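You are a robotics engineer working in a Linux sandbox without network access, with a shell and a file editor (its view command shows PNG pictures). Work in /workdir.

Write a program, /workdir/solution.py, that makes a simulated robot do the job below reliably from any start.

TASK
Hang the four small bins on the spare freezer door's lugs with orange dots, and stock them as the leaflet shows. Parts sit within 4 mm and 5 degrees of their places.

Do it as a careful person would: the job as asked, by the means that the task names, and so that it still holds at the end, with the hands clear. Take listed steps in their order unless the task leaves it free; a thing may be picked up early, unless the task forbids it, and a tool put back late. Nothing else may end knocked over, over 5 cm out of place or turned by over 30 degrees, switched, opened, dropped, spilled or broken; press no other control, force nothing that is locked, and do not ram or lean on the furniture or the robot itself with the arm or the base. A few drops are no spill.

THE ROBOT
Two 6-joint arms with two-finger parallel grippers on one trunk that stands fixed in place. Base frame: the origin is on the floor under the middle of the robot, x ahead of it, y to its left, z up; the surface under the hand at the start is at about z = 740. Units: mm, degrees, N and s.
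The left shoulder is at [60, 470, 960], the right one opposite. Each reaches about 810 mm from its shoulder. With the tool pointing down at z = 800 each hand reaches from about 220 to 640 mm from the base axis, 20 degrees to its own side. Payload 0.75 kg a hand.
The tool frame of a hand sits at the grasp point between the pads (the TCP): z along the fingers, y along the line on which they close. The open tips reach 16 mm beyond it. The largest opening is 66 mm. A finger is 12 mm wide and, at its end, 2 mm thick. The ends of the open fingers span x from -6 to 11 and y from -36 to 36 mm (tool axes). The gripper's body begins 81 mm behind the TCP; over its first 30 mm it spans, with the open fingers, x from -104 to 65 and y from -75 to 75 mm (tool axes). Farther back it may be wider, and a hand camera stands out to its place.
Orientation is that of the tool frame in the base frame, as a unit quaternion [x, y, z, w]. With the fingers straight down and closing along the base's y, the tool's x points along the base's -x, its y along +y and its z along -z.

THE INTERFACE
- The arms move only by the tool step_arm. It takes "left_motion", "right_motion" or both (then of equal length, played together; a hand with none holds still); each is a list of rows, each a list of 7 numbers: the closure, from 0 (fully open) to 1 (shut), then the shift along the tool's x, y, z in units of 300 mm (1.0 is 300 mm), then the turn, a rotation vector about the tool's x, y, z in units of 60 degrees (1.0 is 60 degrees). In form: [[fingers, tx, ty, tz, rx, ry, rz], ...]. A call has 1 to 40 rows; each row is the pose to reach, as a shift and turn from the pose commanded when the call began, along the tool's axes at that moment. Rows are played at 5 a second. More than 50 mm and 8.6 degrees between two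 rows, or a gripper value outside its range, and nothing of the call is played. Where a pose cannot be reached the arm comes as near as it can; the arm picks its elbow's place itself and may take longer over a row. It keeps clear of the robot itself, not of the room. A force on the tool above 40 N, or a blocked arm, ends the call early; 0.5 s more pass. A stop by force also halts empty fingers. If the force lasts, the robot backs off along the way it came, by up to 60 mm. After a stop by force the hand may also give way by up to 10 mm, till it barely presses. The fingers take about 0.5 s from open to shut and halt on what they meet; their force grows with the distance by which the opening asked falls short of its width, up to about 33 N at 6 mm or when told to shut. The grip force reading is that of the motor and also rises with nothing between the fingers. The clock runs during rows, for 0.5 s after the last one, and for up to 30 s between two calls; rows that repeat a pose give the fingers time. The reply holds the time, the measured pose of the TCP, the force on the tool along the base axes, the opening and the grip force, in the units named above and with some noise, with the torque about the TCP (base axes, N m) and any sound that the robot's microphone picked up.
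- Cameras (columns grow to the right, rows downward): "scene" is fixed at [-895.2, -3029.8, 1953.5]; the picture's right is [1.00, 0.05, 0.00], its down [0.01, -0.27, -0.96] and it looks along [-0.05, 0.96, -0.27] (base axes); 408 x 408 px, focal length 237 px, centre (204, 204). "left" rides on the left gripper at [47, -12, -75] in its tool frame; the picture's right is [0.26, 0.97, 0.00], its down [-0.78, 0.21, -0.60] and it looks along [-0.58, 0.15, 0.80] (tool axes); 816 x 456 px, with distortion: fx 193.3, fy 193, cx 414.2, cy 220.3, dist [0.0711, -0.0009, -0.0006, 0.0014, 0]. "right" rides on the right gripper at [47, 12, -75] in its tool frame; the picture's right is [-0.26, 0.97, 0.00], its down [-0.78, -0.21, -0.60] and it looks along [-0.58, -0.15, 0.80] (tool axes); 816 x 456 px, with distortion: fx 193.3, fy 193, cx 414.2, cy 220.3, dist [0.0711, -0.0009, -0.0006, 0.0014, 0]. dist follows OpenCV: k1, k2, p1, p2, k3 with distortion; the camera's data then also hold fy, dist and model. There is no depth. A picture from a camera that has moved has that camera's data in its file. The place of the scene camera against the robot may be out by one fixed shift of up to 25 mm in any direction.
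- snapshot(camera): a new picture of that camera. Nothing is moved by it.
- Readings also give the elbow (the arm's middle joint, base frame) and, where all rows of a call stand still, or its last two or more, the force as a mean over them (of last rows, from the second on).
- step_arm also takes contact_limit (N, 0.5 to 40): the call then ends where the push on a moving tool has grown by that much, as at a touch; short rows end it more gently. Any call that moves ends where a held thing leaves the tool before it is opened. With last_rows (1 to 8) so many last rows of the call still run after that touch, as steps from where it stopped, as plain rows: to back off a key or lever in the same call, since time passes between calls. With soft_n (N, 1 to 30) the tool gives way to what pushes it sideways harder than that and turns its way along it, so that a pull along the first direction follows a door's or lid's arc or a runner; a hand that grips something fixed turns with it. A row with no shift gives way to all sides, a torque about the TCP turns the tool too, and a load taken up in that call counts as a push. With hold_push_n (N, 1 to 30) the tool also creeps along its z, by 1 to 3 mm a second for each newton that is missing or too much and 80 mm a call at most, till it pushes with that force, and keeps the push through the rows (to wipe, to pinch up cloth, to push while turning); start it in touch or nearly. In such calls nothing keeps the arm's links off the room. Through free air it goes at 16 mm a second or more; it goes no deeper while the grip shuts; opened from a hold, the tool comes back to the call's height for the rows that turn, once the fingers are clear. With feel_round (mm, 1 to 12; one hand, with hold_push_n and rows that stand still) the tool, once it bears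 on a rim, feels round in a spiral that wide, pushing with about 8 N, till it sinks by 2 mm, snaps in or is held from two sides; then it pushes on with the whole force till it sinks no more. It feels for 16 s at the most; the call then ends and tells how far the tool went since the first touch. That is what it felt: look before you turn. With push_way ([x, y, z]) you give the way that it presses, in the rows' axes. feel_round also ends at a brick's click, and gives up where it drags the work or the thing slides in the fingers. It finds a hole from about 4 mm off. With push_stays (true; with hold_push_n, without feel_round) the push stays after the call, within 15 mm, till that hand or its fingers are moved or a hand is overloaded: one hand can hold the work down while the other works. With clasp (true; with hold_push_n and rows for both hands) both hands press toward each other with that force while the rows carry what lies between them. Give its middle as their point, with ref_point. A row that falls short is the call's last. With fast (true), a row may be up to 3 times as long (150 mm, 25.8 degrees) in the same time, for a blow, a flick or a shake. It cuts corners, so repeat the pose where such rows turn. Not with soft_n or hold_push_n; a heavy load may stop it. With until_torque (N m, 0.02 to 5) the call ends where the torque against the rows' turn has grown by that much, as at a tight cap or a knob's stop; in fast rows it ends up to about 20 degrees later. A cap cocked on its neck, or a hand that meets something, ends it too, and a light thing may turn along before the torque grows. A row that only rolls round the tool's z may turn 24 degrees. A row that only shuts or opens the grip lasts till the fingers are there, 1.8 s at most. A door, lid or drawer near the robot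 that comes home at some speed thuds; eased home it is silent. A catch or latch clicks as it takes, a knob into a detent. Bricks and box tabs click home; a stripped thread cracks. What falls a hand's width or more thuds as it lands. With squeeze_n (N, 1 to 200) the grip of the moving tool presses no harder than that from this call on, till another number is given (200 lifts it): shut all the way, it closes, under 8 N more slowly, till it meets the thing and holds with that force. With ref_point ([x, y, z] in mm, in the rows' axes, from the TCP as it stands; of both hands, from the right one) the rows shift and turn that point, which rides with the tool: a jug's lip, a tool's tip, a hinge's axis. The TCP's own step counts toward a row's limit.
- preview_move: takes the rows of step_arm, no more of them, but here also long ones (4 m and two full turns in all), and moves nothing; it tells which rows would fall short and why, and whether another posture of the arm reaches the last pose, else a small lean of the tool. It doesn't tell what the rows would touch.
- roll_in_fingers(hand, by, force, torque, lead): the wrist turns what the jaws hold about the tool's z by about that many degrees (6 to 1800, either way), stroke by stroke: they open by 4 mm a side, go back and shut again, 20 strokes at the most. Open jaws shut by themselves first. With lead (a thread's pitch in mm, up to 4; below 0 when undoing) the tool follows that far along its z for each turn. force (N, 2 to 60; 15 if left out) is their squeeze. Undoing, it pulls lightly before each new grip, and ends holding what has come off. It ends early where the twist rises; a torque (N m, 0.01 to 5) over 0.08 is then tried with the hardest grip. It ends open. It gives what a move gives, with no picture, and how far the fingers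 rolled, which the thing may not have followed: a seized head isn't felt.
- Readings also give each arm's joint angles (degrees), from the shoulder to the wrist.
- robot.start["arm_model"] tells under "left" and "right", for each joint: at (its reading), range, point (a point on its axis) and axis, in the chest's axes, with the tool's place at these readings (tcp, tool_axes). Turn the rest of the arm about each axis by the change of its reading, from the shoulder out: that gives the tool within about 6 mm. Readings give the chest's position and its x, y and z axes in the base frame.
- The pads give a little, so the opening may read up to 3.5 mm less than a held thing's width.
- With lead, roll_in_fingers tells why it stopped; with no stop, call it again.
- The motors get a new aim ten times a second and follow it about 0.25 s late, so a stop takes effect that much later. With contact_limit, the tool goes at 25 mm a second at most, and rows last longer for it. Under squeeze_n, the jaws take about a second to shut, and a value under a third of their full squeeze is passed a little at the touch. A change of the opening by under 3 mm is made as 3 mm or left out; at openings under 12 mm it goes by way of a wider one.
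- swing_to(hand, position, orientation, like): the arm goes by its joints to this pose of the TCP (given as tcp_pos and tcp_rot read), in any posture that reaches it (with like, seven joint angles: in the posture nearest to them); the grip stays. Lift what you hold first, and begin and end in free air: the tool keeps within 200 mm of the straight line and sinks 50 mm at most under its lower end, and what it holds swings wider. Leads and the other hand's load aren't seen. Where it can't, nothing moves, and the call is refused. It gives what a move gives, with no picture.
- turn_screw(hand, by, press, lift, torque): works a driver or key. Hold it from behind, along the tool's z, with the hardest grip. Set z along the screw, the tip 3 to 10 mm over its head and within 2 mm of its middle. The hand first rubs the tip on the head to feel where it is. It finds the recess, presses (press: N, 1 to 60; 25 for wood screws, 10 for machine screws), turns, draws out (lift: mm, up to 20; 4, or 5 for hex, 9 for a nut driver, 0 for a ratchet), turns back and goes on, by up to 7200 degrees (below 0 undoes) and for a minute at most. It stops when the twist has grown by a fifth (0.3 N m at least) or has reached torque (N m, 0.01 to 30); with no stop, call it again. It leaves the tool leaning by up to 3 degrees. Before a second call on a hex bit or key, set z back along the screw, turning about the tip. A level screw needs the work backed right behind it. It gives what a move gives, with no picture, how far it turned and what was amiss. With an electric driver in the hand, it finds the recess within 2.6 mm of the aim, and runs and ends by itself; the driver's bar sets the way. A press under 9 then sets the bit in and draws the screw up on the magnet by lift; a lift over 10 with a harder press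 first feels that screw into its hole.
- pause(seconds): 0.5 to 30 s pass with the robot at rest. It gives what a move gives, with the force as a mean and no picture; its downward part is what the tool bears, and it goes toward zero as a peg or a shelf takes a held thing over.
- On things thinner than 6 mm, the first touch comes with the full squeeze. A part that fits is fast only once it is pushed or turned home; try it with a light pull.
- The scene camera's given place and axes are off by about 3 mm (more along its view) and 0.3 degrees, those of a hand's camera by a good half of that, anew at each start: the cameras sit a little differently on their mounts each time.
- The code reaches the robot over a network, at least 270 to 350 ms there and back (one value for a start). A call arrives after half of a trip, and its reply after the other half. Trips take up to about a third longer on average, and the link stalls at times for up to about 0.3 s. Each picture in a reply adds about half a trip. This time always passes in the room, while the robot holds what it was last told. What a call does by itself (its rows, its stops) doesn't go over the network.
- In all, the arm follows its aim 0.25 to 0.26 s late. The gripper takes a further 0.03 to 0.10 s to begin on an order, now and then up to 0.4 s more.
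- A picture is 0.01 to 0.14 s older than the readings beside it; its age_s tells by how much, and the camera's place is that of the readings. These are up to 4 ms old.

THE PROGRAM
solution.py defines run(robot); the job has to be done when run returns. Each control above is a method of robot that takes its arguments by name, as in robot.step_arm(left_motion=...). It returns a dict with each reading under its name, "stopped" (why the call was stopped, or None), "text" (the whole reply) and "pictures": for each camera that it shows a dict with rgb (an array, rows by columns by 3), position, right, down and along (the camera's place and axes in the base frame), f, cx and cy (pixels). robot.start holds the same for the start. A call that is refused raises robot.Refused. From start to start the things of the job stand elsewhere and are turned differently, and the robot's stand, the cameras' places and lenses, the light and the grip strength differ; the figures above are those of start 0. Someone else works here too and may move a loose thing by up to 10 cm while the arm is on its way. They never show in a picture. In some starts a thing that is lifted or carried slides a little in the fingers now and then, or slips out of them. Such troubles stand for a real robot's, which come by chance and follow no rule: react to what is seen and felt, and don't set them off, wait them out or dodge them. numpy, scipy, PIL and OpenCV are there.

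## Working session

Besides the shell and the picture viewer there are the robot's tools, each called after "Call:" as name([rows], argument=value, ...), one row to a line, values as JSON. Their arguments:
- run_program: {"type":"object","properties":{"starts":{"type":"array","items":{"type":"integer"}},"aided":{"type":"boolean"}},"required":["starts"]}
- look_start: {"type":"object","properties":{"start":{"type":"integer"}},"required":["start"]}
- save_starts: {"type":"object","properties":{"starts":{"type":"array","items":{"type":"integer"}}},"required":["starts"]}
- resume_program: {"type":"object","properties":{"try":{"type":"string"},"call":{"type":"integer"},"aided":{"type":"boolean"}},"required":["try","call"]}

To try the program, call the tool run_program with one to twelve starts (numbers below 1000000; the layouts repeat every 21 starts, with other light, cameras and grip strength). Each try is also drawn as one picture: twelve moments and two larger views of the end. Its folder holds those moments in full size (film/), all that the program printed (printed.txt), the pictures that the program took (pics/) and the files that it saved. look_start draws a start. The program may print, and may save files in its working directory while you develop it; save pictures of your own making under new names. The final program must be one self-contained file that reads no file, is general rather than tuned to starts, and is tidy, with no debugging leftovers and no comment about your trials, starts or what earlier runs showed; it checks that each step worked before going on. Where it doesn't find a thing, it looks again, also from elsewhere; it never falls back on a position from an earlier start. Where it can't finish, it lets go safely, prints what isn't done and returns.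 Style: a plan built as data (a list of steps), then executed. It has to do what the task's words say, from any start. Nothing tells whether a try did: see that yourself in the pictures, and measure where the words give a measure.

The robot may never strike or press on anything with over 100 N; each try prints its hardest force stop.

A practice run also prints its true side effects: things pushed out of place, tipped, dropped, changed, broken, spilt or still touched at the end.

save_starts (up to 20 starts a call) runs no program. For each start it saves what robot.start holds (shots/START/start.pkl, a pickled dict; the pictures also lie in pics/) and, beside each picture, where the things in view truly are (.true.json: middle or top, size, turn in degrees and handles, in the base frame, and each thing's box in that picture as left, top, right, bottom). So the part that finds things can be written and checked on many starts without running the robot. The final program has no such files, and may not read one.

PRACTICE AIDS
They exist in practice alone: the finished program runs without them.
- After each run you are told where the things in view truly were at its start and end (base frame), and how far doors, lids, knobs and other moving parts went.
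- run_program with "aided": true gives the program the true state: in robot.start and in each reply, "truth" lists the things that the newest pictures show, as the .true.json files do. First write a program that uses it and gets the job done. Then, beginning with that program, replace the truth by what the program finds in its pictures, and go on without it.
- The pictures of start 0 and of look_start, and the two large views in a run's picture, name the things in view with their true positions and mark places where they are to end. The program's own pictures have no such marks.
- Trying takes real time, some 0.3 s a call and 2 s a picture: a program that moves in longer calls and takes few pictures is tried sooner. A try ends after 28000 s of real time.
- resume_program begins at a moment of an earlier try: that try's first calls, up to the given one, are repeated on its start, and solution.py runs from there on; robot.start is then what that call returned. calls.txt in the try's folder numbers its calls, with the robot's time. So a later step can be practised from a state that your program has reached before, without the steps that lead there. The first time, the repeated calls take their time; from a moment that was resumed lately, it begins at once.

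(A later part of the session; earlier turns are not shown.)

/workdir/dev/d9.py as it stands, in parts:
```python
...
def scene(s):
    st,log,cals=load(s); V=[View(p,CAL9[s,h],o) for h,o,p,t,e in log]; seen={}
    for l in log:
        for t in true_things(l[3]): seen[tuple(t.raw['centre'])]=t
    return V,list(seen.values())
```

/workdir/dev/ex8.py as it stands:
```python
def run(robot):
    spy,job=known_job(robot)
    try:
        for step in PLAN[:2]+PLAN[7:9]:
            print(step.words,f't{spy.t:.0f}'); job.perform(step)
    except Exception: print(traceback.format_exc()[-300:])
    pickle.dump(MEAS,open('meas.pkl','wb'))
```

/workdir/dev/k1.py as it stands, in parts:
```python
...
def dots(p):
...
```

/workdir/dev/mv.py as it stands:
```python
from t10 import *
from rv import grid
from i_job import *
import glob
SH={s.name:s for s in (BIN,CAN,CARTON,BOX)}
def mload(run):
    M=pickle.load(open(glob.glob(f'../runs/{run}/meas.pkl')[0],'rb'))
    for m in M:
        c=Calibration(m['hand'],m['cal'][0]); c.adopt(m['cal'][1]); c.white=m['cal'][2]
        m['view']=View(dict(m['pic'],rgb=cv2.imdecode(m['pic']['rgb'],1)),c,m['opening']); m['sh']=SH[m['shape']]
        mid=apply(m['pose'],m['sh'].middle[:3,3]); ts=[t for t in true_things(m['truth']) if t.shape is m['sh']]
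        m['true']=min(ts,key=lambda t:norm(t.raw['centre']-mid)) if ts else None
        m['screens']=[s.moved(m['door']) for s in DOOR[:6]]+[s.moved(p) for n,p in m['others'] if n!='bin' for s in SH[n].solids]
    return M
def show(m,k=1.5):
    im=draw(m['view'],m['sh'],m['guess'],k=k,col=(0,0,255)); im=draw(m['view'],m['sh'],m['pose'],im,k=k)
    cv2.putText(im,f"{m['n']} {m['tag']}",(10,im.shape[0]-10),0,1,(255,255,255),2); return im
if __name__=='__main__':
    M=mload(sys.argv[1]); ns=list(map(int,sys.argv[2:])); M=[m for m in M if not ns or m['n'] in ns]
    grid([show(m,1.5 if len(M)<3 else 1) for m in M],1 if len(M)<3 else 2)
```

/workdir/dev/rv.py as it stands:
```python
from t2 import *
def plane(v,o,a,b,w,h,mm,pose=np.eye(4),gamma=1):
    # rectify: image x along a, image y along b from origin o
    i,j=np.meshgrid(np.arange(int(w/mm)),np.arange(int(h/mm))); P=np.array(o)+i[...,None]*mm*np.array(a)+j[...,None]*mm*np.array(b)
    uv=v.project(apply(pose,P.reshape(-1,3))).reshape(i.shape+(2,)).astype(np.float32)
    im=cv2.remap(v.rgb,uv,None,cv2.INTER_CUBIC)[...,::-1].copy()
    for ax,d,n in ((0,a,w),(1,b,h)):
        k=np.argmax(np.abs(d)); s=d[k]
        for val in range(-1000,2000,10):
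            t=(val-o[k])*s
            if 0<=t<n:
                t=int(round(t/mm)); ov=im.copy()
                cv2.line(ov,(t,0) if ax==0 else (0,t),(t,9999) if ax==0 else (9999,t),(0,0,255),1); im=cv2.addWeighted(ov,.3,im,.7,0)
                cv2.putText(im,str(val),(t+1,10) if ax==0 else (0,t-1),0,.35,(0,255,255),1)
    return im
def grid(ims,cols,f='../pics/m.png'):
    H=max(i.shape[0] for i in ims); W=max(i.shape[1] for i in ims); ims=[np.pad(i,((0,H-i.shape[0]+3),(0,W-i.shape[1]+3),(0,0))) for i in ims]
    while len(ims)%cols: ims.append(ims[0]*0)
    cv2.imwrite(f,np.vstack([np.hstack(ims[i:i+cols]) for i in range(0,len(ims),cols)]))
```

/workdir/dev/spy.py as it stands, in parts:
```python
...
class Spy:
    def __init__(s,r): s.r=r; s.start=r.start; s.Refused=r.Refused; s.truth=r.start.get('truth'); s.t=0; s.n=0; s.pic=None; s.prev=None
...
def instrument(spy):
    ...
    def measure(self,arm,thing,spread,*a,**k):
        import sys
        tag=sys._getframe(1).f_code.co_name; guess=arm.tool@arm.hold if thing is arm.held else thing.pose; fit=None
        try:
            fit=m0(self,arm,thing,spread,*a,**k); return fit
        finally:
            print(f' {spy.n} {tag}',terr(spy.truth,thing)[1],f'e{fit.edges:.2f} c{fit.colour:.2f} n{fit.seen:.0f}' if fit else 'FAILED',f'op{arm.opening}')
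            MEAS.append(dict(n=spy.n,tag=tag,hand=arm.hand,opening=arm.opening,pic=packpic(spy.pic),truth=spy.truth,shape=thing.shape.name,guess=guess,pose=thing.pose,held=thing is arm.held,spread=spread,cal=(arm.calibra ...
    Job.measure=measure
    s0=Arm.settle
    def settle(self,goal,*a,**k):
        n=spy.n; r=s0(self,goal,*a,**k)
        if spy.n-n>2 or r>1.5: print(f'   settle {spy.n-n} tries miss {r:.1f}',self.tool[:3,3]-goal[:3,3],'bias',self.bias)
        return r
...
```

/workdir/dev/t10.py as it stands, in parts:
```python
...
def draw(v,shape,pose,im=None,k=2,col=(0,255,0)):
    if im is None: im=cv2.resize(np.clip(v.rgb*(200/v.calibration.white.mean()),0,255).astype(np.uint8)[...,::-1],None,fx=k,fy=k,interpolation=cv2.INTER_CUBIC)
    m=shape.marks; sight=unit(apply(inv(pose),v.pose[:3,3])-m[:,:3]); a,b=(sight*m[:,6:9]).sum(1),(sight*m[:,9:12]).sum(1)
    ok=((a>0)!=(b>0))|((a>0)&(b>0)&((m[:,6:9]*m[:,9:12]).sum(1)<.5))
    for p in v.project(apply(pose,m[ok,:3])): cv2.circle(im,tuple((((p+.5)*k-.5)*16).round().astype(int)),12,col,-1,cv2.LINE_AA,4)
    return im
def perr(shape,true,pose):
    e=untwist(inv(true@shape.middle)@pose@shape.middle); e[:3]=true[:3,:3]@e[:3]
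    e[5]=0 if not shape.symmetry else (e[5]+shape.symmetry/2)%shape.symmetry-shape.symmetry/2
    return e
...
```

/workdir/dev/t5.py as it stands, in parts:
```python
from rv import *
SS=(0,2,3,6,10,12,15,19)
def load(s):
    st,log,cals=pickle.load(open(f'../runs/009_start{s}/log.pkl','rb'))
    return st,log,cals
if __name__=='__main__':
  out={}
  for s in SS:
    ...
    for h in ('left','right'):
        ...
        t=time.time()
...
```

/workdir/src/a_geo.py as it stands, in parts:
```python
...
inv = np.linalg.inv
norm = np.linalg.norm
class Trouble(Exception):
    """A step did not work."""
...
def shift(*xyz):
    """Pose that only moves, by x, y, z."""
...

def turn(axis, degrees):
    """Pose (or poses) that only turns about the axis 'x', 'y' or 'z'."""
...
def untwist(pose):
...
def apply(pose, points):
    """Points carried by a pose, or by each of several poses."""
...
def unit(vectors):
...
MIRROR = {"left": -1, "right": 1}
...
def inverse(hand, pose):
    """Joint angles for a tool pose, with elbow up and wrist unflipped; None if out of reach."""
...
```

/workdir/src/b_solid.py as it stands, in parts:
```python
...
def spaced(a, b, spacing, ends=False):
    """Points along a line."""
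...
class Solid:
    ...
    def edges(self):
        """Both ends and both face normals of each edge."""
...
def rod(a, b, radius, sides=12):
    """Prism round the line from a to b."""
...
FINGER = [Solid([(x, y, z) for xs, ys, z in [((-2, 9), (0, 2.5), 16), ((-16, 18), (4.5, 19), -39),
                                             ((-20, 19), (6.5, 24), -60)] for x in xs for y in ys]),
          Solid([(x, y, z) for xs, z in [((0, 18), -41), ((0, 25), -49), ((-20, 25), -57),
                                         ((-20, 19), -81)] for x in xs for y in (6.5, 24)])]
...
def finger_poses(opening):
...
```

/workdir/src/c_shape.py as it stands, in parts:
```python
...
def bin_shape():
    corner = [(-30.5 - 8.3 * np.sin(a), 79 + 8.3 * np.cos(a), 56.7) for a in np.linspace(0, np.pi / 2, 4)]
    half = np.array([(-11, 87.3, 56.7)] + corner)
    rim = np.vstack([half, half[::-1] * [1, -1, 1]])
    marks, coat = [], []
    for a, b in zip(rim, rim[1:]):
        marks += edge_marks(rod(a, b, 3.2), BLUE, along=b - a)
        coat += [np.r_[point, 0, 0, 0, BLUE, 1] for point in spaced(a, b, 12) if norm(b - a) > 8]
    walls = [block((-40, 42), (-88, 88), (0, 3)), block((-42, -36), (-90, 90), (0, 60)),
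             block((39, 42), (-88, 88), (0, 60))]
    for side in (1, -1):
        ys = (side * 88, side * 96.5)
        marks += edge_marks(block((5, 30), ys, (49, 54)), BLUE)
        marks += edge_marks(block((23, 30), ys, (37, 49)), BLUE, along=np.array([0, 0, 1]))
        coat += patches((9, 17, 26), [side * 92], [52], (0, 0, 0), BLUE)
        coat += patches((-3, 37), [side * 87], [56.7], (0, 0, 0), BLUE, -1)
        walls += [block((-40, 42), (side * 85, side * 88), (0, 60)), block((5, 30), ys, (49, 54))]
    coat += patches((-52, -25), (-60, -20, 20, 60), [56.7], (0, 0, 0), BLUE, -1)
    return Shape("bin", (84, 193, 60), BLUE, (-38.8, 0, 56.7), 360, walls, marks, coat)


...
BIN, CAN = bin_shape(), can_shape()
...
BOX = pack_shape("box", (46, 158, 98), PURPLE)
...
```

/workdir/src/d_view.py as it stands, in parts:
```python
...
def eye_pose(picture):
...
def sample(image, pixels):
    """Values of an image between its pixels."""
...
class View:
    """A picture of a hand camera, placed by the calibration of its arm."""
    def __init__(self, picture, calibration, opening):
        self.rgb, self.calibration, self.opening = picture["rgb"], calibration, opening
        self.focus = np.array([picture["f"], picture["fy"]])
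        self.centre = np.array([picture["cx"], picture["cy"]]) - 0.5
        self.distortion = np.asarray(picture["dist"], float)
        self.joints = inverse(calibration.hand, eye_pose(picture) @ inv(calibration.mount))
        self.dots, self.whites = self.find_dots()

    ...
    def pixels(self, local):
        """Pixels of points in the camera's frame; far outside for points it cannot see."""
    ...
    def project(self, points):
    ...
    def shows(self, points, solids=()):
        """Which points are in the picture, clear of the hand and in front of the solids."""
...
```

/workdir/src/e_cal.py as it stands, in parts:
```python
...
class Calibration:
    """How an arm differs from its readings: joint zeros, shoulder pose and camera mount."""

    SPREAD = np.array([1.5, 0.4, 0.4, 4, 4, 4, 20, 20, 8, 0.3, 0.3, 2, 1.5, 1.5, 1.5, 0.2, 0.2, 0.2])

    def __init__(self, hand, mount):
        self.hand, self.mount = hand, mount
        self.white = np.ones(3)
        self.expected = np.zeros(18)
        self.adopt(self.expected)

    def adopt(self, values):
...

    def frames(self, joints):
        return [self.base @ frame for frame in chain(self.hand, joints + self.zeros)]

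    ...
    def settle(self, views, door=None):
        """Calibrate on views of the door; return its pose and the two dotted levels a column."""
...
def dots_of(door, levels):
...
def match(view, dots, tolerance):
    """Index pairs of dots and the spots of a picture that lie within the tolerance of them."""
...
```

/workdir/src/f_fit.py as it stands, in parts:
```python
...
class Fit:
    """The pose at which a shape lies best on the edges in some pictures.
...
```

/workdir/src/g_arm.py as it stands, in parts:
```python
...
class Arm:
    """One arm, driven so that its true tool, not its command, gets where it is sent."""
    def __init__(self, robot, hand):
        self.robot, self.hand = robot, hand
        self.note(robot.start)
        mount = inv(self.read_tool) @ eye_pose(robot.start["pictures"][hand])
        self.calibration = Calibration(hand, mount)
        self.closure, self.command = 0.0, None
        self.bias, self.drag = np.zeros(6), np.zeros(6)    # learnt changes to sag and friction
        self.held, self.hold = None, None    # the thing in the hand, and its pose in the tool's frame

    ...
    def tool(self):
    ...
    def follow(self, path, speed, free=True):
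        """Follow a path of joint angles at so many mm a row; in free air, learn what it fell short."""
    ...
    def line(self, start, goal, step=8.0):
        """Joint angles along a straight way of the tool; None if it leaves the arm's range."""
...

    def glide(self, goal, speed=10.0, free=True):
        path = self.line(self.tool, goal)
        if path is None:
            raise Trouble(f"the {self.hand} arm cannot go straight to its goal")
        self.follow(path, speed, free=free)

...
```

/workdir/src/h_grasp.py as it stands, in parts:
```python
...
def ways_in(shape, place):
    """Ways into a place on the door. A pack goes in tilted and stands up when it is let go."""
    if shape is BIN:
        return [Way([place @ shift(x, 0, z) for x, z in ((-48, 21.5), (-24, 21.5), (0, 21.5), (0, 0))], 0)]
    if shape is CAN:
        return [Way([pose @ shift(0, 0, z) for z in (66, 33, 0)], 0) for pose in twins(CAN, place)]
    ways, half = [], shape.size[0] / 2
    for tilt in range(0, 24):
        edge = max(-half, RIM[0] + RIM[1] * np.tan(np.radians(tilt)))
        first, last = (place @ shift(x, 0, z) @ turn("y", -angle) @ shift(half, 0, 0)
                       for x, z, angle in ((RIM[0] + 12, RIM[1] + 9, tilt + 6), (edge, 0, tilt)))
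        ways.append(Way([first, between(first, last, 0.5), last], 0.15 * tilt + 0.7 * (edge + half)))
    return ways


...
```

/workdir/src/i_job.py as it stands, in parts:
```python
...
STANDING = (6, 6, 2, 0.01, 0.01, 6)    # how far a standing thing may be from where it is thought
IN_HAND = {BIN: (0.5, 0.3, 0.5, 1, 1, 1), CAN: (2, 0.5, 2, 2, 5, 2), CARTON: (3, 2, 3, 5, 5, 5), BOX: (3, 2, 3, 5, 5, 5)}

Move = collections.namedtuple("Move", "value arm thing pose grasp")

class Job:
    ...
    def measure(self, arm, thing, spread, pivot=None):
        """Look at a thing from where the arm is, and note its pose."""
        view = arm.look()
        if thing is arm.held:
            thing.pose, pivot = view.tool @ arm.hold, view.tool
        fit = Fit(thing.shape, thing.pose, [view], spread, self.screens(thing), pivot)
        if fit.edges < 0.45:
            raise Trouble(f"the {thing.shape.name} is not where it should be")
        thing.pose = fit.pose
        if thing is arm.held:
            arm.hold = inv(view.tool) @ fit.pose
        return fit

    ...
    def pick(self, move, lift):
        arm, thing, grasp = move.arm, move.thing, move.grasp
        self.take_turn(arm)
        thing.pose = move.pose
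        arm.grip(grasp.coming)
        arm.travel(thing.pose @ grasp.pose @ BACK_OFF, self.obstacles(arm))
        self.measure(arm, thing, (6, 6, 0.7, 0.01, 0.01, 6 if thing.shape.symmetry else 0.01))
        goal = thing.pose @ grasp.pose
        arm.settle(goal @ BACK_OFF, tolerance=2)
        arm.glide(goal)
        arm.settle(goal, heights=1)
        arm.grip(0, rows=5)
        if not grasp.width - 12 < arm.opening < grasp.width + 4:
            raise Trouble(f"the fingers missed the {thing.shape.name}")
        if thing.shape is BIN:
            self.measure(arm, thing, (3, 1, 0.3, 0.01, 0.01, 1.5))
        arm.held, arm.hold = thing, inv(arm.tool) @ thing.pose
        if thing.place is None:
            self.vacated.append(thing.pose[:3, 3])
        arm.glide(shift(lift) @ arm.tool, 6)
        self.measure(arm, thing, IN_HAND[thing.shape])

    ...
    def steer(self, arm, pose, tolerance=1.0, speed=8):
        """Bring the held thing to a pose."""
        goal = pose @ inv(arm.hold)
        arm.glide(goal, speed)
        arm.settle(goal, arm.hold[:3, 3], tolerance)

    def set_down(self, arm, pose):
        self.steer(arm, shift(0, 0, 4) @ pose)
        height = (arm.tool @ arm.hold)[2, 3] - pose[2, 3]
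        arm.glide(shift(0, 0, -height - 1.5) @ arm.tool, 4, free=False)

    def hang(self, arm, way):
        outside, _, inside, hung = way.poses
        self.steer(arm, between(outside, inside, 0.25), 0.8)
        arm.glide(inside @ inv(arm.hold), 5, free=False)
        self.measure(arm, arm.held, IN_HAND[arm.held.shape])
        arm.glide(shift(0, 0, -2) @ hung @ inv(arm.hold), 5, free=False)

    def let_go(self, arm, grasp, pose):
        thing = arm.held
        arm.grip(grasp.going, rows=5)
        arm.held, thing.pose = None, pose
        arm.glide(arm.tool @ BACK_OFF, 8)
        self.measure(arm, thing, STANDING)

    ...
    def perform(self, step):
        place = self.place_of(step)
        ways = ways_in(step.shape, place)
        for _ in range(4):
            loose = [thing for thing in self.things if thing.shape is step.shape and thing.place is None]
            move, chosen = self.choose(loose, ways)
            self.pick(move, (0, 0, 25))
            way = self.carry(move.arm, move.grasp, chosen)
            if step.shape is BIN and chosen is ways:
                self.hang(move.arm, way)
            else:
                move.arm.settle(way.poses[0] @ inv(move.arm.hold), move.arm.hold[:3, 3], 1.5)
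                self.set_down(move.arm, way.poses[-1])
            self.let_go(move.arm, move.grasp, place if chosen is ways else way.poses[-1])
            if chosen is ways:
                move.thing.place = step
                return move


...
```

```bash
cd /workdir/dev; cat > q.py <<'E'
from mv import *
import e_cal
np.set_printoptions(precision=2)
def rd(r,h):
    M=shift(r[h+'_tcp_pos']); M[:3,:3]=Rotation.from_quat(r[h+'_tcp_rot']).as_matrix(); return M
R=[]
for s in range(20):
    st=pickle.load(open(f'../shots/{s}/start.pkl','rb'))
    R.append([ (inv(rd(st,h))@eye_pose(st['pictures'][h])) for h in ('left','right')])
R=np.array(R); print(R.mean(0).round(4)[:,:3].tolist()); print(np.std([[untwist(inv(R[0,k])@r[k]) for k in (0,1)] for r in R],0))
for run in ('020_start0','020_start3'):
    st,S=pickle.load(open(f'../runs/{run}/snaps.pkl','rb'))
    for h in ('left','right'):
      for mode in (0,1,2):
        m0=inv(rd(st,h))@eye_pose(st['pictures'][h]); m=m0.copy()
        if mode: m[:3,3]=(47.1,12.5*MIRROR[h],-75.3)
        w=eye_pose(st['pictures'][h])[:3,3]-(rd(st,h)@m)[:3,3]
        c=Calibration(h,m); V=[View(dict(s['pic'],rgb=cv2.imdecode(s['pic']['rgb'],1),position=s['pic']['position']-w),c,0) for s in S if s['hand']==h]
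        if mode==2: c.SPREAD=np.r_[c.SPREAD[:12],[.05]*3,[.2]*3]
        d,lv=c.settle(V,shift(626,116,740)); D=dots_of(d,lv)
        e=np.array([v.project(D[a])-v.dots[b] for v in V for a,b in match(v,D,1.5)])
        print(run,h,mode,len(e),'rms %.3f'%np.sqrt((e**2).mean()),c.values)
E
python3 q.py
```

```text
[[[0.2562, -0.7756, -0.5769, 46.9741], [0.9666, 0.2058, 0.1526, -12.5223], [0.0003, -0.5967, 0.8025, -75.4412]], [[-0.2561, -0.7755, -0.5771, 47.313], [0.9666, -0.2056, -0.1528, 12.4688], [-0.0002, -0.5969, 0.8023, -74.8728]]]
[[0.84 0.82 0.63 0.07 0.06 0.06]
 [0.77 0.6  0.43 0.05 0.07 0.07]]
020_start0 left 0 52 rms 0.174 [  0.49   0.2   -1.09  -3.7   -1.5    1.16 -11.02   0.54  -1.94   0.29   0.24  -0.87  -1.78  -1.08   0.77  -0.1    0.04   0.06]
020_start0 left 1 52 rms 0.177 [  0.49   0.22  -1.12  -3.71  -1.5    1.15 -10.67  -0.86  -1.76   0.28   0.23  -0.86  -1.77  -1.1    0.74  -0.07   0.04   0.06]
020_start0 left 2 52 rms 0.254 [  0.45   0.23  -1.16  -3.75  -1.4    2.01 -10.61  -2.43  -3.37   0.29   0.16  -0.81  -0.07  -0.07   0.01   0.    -0.59   0.71]
020_start0 right 0 47 rms 0.201 [-0.17 -0.34 -0.1   1.56  1.79 -0.12  6.09 -1.64  0.02  0.01  0.43 -0.31 -1.13  2.35  2.26 -0.17  0.07  0.07]
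020_start0 right 1 47 rms 0.200 [-0.18 -0.33 -0.12  1.57  1.8  -0.13  5.46 -0.64 -0.54  0.02  0.42 -0.32 -1.1   2.43  2.25 -0.17  0.07  0.07]
020_start0 right 2 43 rms 0.347 [-0.05 -0.33 -0.1   1.52  1.85 -0.13 10.46 -3.42 -0.9   0.13  0.52 -0.08 -0.02  0.04  0.05 -0.53 -0.17  0.18]
020_start3 left 0 47 rms 0.221 [-0.12 -0.03  0.3   1.08  0.74  0.33  3.2   2.13 -0.31 -0.02 -0.12  0.22 -0.07 -0.62  3.73 -0.06 -0.07 -0.05]
020_start3 left 1 47 rms 0.217 [-0.12 -0.04  0.31  1.08  0.74  0.33  4.11  1.2  -0.27 -0.02 -0.12  0.22 -0.07 -0.61  3.76 -0.06 -0.07 -0.05]
020_start3 left 2 42 rms 0.369 [-0.1  -0.17 -0.09  1.08  1.1   0.2   7.02  0.82 -4.17 -0.03  0.17  0.17  0.01  0.02  0.07 -0.22  0.09 -0.12]
020_start3 right 0 48 rms 0.137 [ 0.25 -0.17  0.51 -2.58  1.09  1.62  6.99  2.08  0.77 -0.17 -0.03  0.45  0.03  1.04  0.79  0.06 -0.1  -0.07]
020_start3 right 1 48 rms 0.131 [ 0.25 -0.16  0.5  -2.59  1.1   1.62  6.14  3.03  0.18 -0.17 -0.04  0.45  0.    1.01  0.83  0.07 -0.1  -0.07]
020_start3 right 2 47 rms 0.159 [ 0.29 -0.25  0.58 -2.6   1.1   1.66  8.07  2.39  1.24 -0.21  0.06  0.51 -0.    0.04  0.06 -0.03 -0.11 -0.03]
```

```bash
cd /workdir; python3 - <<'E'
p='src/e_cal.py'; t=open(p).read()
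t=t.replace('''    def __init__(self, hand, mount):
        self.hand, self.mount = hand, mount
''','''    def __init__(self, hand, tool, picture):
        self.hand, side = hand, MIRROR[hand]
        self.mount = shift(47.1, 12.5 * side, -75.2) @ turn("z", 90 + 14.85 * side) @ turn("x", -36.63)
        self.slip = picture["position"] - (tool @ self.mount)[:3, 3]    # of the pictures' data
''')
t=t.replace('''    def frames(self, joints):''','''    def readings(self, picture):
        """The joint readings at which a picture was taken."""
        return inverse(self.hand, shift(-self.slip) @ eye_pose(picture) @ inv(self.mount))

    def frames(self, joints):''')
open(p,'w').write(t)
p='src/d_view.py'; t=open(p).read()
t=t.replace("inverse(calibration.hand, eye_pose(picture) @ inv(calibration.mount))","calibration.readings(picture)")
open(p,'w').write(t)
p='src/g_arm.py'; t=open(p).read()
t=t.replace('''        mount = inv(self.read_tool) @ eye_pose(robot.start["pictures"][hand])
        self.calibration = Calibration(hand, mount)
''','''        self.calibration = Calibration(hand, self.read_tool, robot.start["pictures"][hand])
''')
open(p,'w').write(t)
p='dev/spy.py'; t=open(p).read()
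t=t.replace("cal=(arm.calibration.mount,arm.calibration.values,arm.calibration.white)","cal=dict(arm.calibration.__dict__)")
open(p,'w').write(t)
p='dev/mv.py'; t=open(p).read()
t=t.replace("c=Calibration(m['hand'],m['cal'][0]); c.adopt(m['cal'][1]); c.white=m['cal'][2]","""if isinstance(m['cal'],dict): c=object.__new__(Calibration); c.__dict__.update(m['cal'])
        else: c=CAL9[int(run.split('start')[1]),m['hand']]""")
open(p,'w').write(t)
E
cd dev; cat > recal.py <<'E'
from t5 import *
from g_arm import *
out={}; cv={}
for s in SS:
    st,log,cals=load(s); r=type('R',(),{})(); r.start=pickle.load(open(f'../shots/{s}/start.pkl','rb'))
    door=shift(626,166 if s==10 else 116,740); cv[s]=(np.array(r.start['left_tcp_pos']),{})
    for h in ('left','right'):
        c=Arm(r,h).calibration; V=[View(p,c,o) for hh,o,p,t,e in log if hh==h]
        d,lv=c.settle(V,door); D=dots_of(d,lv); e=np.array([v.project(D[a])-v.dots[b] for v in V for a,b in match(v,D,1.5)])
        print(s,h,len(e),'%.2f'%np.sqrt((e**2).mean()),c.slip.round(1),c.values[12:].round(1)); out[s,h]=c; cv[s][1][h]=(c.values,c.white)
pickle.dump(out,open('cal9.pkl','wb')); pickle.dump(cv,open('calv.pkl','wb'))
E
python3 recal.py
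```

```text
0 left 48 0.22 [ 0.5 -1.4  0.4] [-1.4 -1.  -0.  -0.1  0.1  0.1]
0 right 45 0.27 [-0.5  0.9 -0.4] [-0.9  2.   2.9 -0.1  0.1  0.1]
2 left 47 0.17 [0.7 0.9 0.3] [ 1.5  0.8 -3.3 -0.   0.1  0. ]
2 right 38 0.18 [-1.  -0.5 -0.2] [-0.9  2.6  2.   0.   0.1  0.1]
3 left 44 0.15 [ 0.9 -0.9  0.1] [-0.1 -0.4  3.9 -0.  -0.  -0. ]
3 right 44 0.16 [-0.8  0.9 -0.5] [-0.3  0.8  1.3  0.1 -0.  -0. ]
6 left 46 0.16 [ 0.7 -1.1  0.2] [-0.9 -0.8 -5.6 -0.  -0.  -0. ]
6 right 49 0.26 [-0.5  0.8 -0.1] [ 0.4  1.8 -1.6  0.   0.1  0. ]
10 left 39 0.13 [-0.9 -0.4  0.3] [ 0.  -0.1 -2.9  0.1  0.1  0.1]
10 right 48 0.20 [ 0.6 -0.1 -0.2] [-0.3 -0.3  0.5  0.   0.   0. ]
12 left 44 0.16 [1.3 0.9 0. ] [-1.2 -0.8  0.4  0.1 -0.  -0. ]
12 right 43 0.21 [-1.  -0.5 -0.4] [-1.7  1.   2.2 -0.1 -0.1 -0.1]
15 left 44 0.13 [0.6 1.  0.4] [-0.3 -0.2  1.4  0.2 -0.1 -0.1]
15 right 44 0.14 [-0.6 -0.9 -0.4] [-0.9 -1.2 -3.6  0.1 -0.1 -0.1]
19 left 46 0.12 [0.8 0.1 0.1] [ 1.5  0.9 -1.2  0.2  0.  -0. ]
19 right 42 0.13 [-1.  -0.7 -0.2] [ 0.3 -0.8  3.6 -0.  -0.1 -0. ]
```

```bash
cd /workdir/dev; cat > q.py <<'E'
from mv import *
ims=[]
for s in (3,6,2,15):
    V,T=scene(s); v=V[9]; im=cv2.resize(np.clip(v.rgb*(260/v.calibration.white.mean()),0,255).astype(np.uint8)[...,::-1],None,fx=1.5,fy=1.5)
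    for pose in finger_poses(0):
        for part in FINGER:
            for a,b,_,_ in part.edges():
                for p in v.pixels(apply(inv(v.calibration.eye)@pose,spaced(a,b,1.5))): cv2.circle(im,tuple(((p+.5)*1.5).astype(int)),0,(0,255,0),-1)
    ims.append(im[220:,200:1000])
grid(ims,2)
E
python3 q.py
```

```text
(no output)
```

View /workdir/pics/m.png

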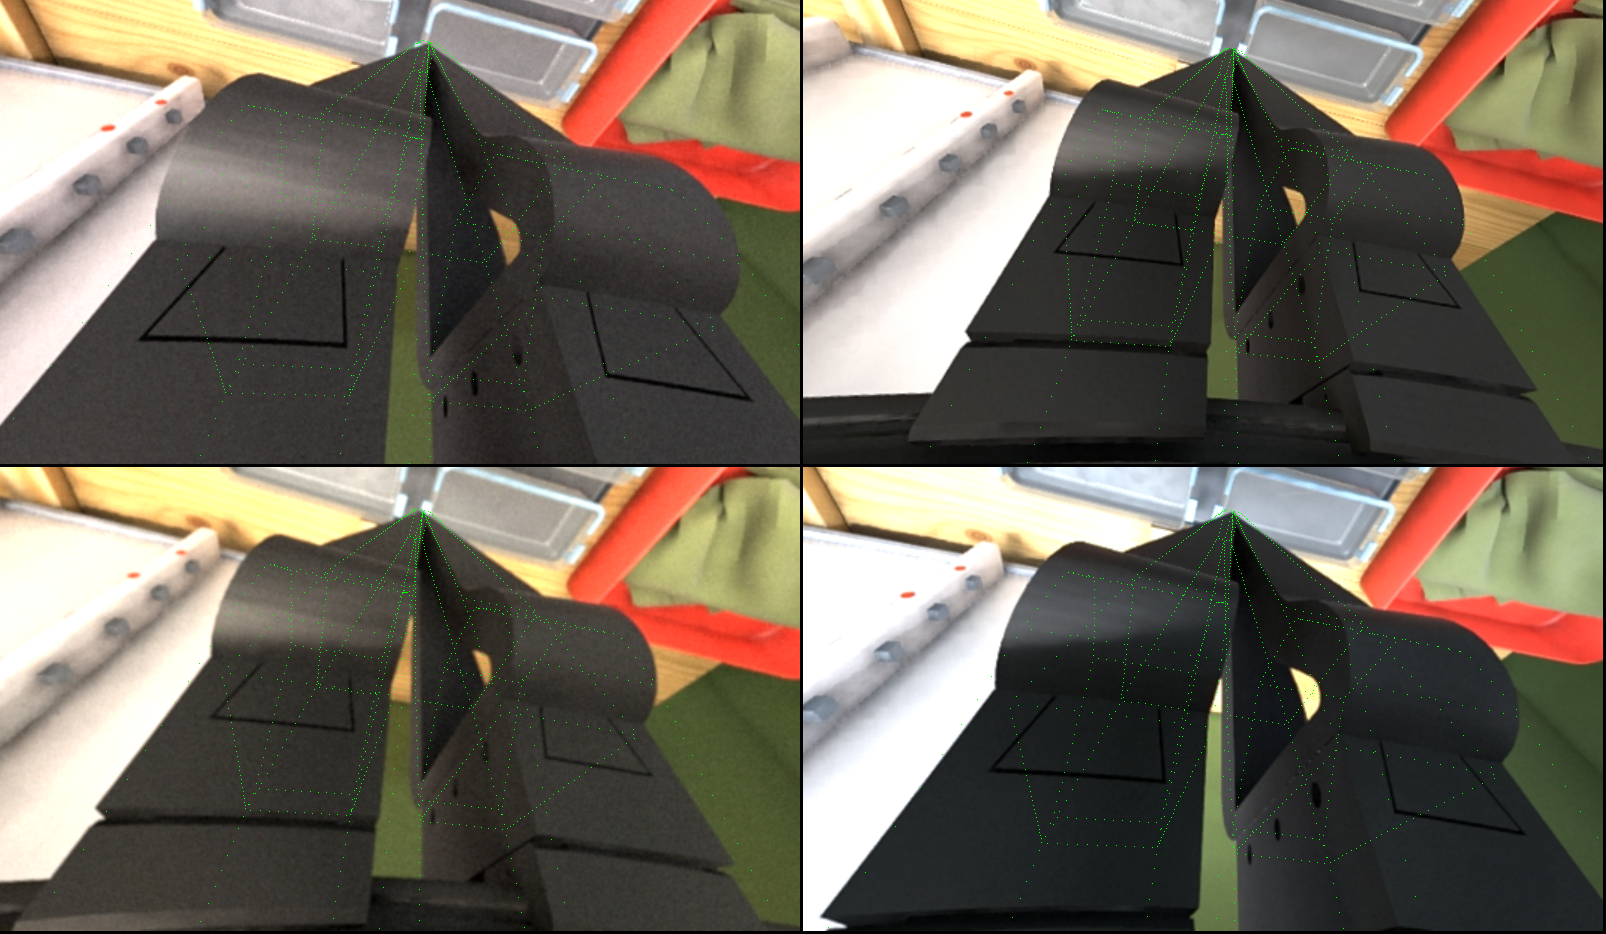

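```bash
cd /workdir; sed -i 's/0.3, 0.3, 2, 1.5, 1.5, 1.5, 0.2, 0.2, 0.2\])/0.3, 0.3, 2, 1.3, 1.3, 3.5, 0.15, 0.15, 0.15])/' src/e_cal.py; cd dev; python3 recal.py | head -4; cat > q.py <<'E'
from mv import *
np.set_printoptions(precision=2)
for run in ('019_start0','019_start3','018_start0','018_start3'):
  for m in mload(run)[:2]:
    v=m['view']; f=Fit(BIN,m['true'].pose,[v],(1,1,.5,.01,.01,1),m['screens'])
    # thickness of the front rim along its length
    out=[]
    for y in range(-70,71,20):
        P=apply(f.pose,[[-38.8,y,56.7]]); 
        if not v.shows(P)[0]: continue
        eye=v.pose[:3,3]; n=unit(np.cross(P[0]-eye,f.pose[:3,1])); ss=np.arange(-6,6.01,.05)
        acc=0
        for dy in range(-6,7,2): acc=acc+sample(v.image,v.project(P+ss[:,None]*n+dy*f.pose[:3,1]))
        g=norm(np.gradient(cv2.GaussianBlur(acc,(1,15),0),axis=0),axis=1)
        def pk(lo,hi):
            k=(ss>lo)&(ss<hi); w=np.maximum(g[k]-.6*g[k].max(),0); return (w*ss[k]).sum()/w.sum()
        a,b=pk(-4.5,-1.8),pk(1.8,4.5); out.append(f'{y}:{(b-a)/2:.2f}/{(a+b)/2:+.1f}')
    print(run,m['n'],perr(BIN,m['true'].pose,f.pose)[[0,1,2,5]],*out)
E
python3 q.py; python3 - <<'E'
import sys; sys.path.insert(0,'/workdir/dev'); import os; os.chdir('/workdir/dev')
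from mv import *
ims=[]
for run in ('019_start0','019_start3'):
  for m in mload(run)[:2]:
    v=m['view']; f=Fit(BIN,m['true'].pose,[v],(1,1,.5,.01,.01,1),m['screens']); c=v.project(apply(f.pose,[17,-92,52])).astype(int)
    k=6; im=cv2.resize(v.rgb[...,::-1],None,fx=k,fy=k,interpolation=cv2.INTER_CUBIC); im=draw(v,BIN,f.pose,im,k=k,col=(0,0,255)); ims.append(im[k*(c[1]-45):k*(c[1]+65),k*(c[0]-30):k*(c[0]+30)])
grid(ims,4)
E
```

```text
0 left 48 0.22 [ 0.5 -1.4  0.4] [-1.4 -0.9 -0.  -0.1  0.1  0.1]
0 right 45 0.27 [-0.5  0.9 -0.4] [-0.9  1.9  2.9 -0.1  0.1  0.1]
2 left 47 0.17 [0.7 0.9 0.3] [ 1.5  0.9 -3.4 -0.   0.1  0. ]
2 right 38 0.18 [-1.  -0.5 -0.2] [-0.9  2.5  2.   0.   0.1  0.1]
019_start0 4 [ 0.76  0.34 -0.93  0.  ] -30:2.90/-0.0 -10:2.98/-0.1 10:2.98/-0.0 30:3.02/-0.0 50:3.06/+0.0 70:3.11/+0.1
019_start0 11 [ 0.78  0.4  -0.2   0.14] -30:2.92/+0.0 -10:2.85/+0.0 10:2.87/+0.1 30:2.88/+0.2
019_start3 4 [ 0.6  -0.29 -0.92  0.18] -30:2.83/+0.1 -10:3.06/-0.1 10:3.04/-0.1 30:3.00/-0.1 50:2.99/-0.0 70:3.08/+0.1
019_start3 7 [ 0.17 -0.35 -0.34  0.4 ] -10:2.79/-0.1 10:2.83/+0.1 30:2.82/+0.1
018_start0 4 [ 0.77  0.36 -0.88  0.03] -30:2.90/-0.1 -10:2.99/-0.1 10:3.00/-0.0 30:3.01/-0.0 50:3.04/+0.0 70:3.11/+0.1
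018_start0 10 [ 0.72  0.75 -0.14  0.52] -30:2.88/-0.1 -10:2.86/-0.0 10:2.88/+0.1 30:2.87/+0.2
018_start3 4 [ 0.62 -0.29 -0.93  0.19] -30:2.88/+0.0 -10:3.05/-0.1 10:3.08/-0.1 30:3.01/-0.1 50:2.98/-0.0 70:3.08/+0.1
018_start3 7 [ 0.22 -0.38 -0.2   0.36] -10:2.78/-0.0 10:2.80/+0.0 30:2.80/+0.0
```

View /workdir/pics/m.png

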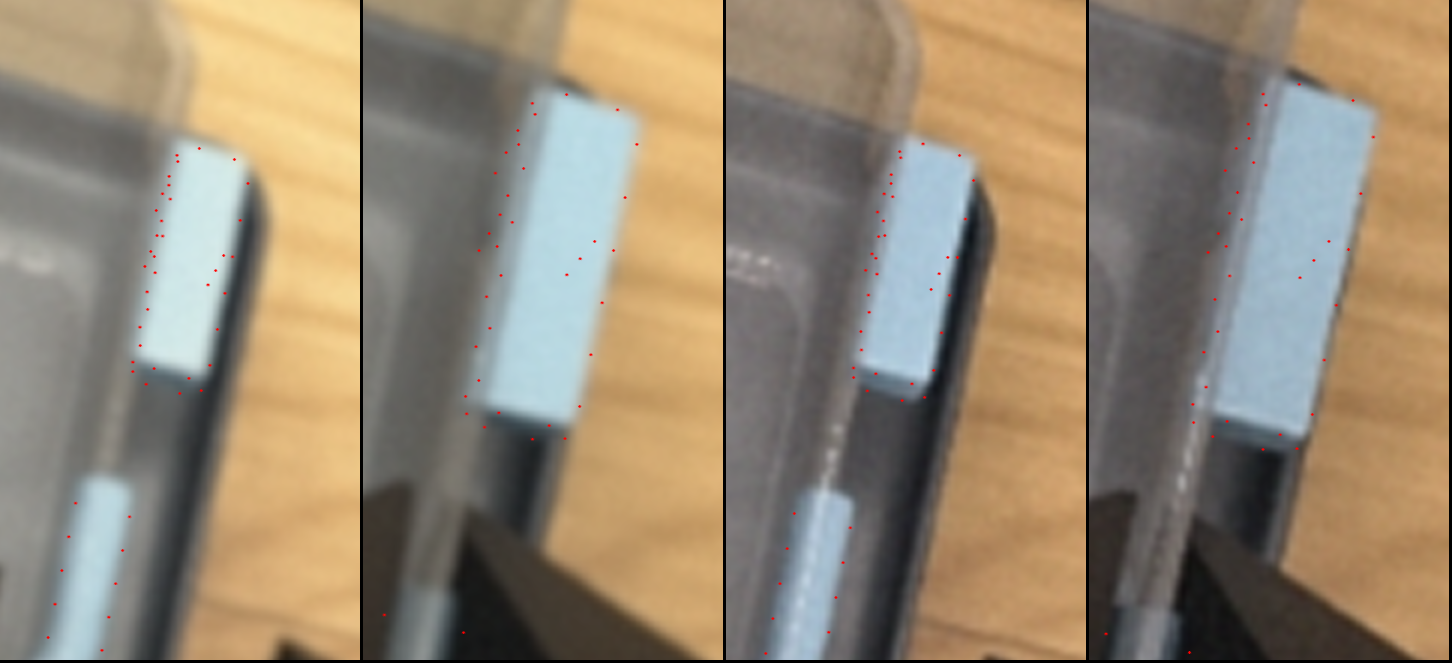

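```bash
cd /workdir; python3 - <<'E'
p='src/c_shape.py'; t=open(p).read()
t=t.replace("rod(a, b, 3.2)","rod(a, b, 3)")
open(p,'w').write(t)
p='src/g_arm.py'; t=open(p).read()
a=t.index("    def glide("); b=t.index("    def settle(")
t=t[:a]+'''    def glide(self, *goals, speed=10.0, free=True):
        """Go straight from goal to goal."""
        lines = [self.line(start, goal) for start, goal in zip((self.tool,) + goals, goals)]
        if any(line is None for line in lines):
            raise Trouble(f"the {self.hand} arm cannot go straight to its goal")
        self.follow(np.vstack(lines), speed, free)

'''+t[b:]
open(p,'w').write(t)
p='src/i_job.py'; t=open(p).read()
t=t.replace("BIN: (0.5, 0.3, 0.5, 1, 1, 1)","BIN: (1.5, 0.3, 1, 0.05, 1, 0.7)").replace("CARTON: (3, 2, 3, 5, 5, 5), BOX: (3, 2, 3, 5, 5, 5)","CARTON: (2, 2, 3, 4, 5, 2), BOX: (2, 2, 3, 4, 5, 2)")
t=t.replace("thing.pose, pivot = view.tool @ arm.hold, view.tool","thing.pose = view.tool @ arm.hold\n            pivot = thing.pose @ shift(inv(arm.hold)[:3, 3])")
t=t.replace("arm.glide(shift(lift) @ arm.tool, 6)\n","""arm.glide(shift(lift) @ arm.tool, speed=6)
        if thing.shape is BIN:
            grip = shift(grasp.pose[:3, 3])
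            arm.hold = arm.hold @ grip @ turn("x", DROOP * np.sign(grip[1, 3])) @ inv(grip)
""")
t=t.replace("Move = collections","DROOP = 1.0    # degrees by which a bin hangs from its one wall\n\nMove = collections")
t=t.replace("arm.glide(goal, speed)","arm.glide(goal, speed=speed)").replace("@ arm.tool, 4, free=False)","@ arm.tool, speed=4, free=False)").replace("BACK_OFF, 8)","BACK_OFF, speed=8)")
a=t.index("    def hang("); b=t.index("    def let_go(")
t=t[:a]+'''    def hang(self, arm, place):
        """Lead the bin in by the corner that is held, feel for the rib, push it home and lower it."""
        side = np.sign(inv(arm.hold)[1, 3])

        def pose(near, far, across=0.0, height=RAISED):
            yaw = np.degrees(np.arctan2(side * (far - near), 176))
            return place @ shift((near + far) / 2 + 36, side * across, height) @ turn("z", yaw) @ shift(-36, 0, 0)

        def push(*poses):
            arm.glide(*(pose @ inv(arm.hold) for pose in poses), speed=5, free=False)
            print('   push',untwist(inv(place)@arm.tool@arm.hold))
            return inv(place) @ arm.tool @ arm.hold

        self.steer(arm, pose(-39, -50, -3))
        push(pose(-26, -38, -3))
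        push(pose(-26, -38, 3))
        push(pose(-22, -22, 2.5))
        self.measure(arm, arm.held, IN_HAND[BIN])
        push(pose(-12, -12), pose(3, 5))
        self.measure(arm, arm.held, IN_HAND[BIN])
        push(pose(2, 4, 0, -2))
        self.measure(arm, arm.held, IN_HAND[BIN])

'''+t[b:]
t=t.replace("self.hang(move.arm, way)","self.hang(move.arm, place)")
open(p,'w').write(t)
p='src/h_grasp.py'; t=open(p).read()
t=t.replace("((-48, 21.5), (-24, 21.5), (0, 21.5), (0, 0))","((-50, RAISED), (-24, RAISED), (0, RAISED), (0, 0))")
t=t.replace("RIM = (","RAISED = 21.5         # from where it hangs, a bin's hooks pass between the lugs\nRIM = (")
open(p,'w').write(t)
E
cd dev; ./mk.sh base.py spy.py ex8.py
```

```text
(no output)
```

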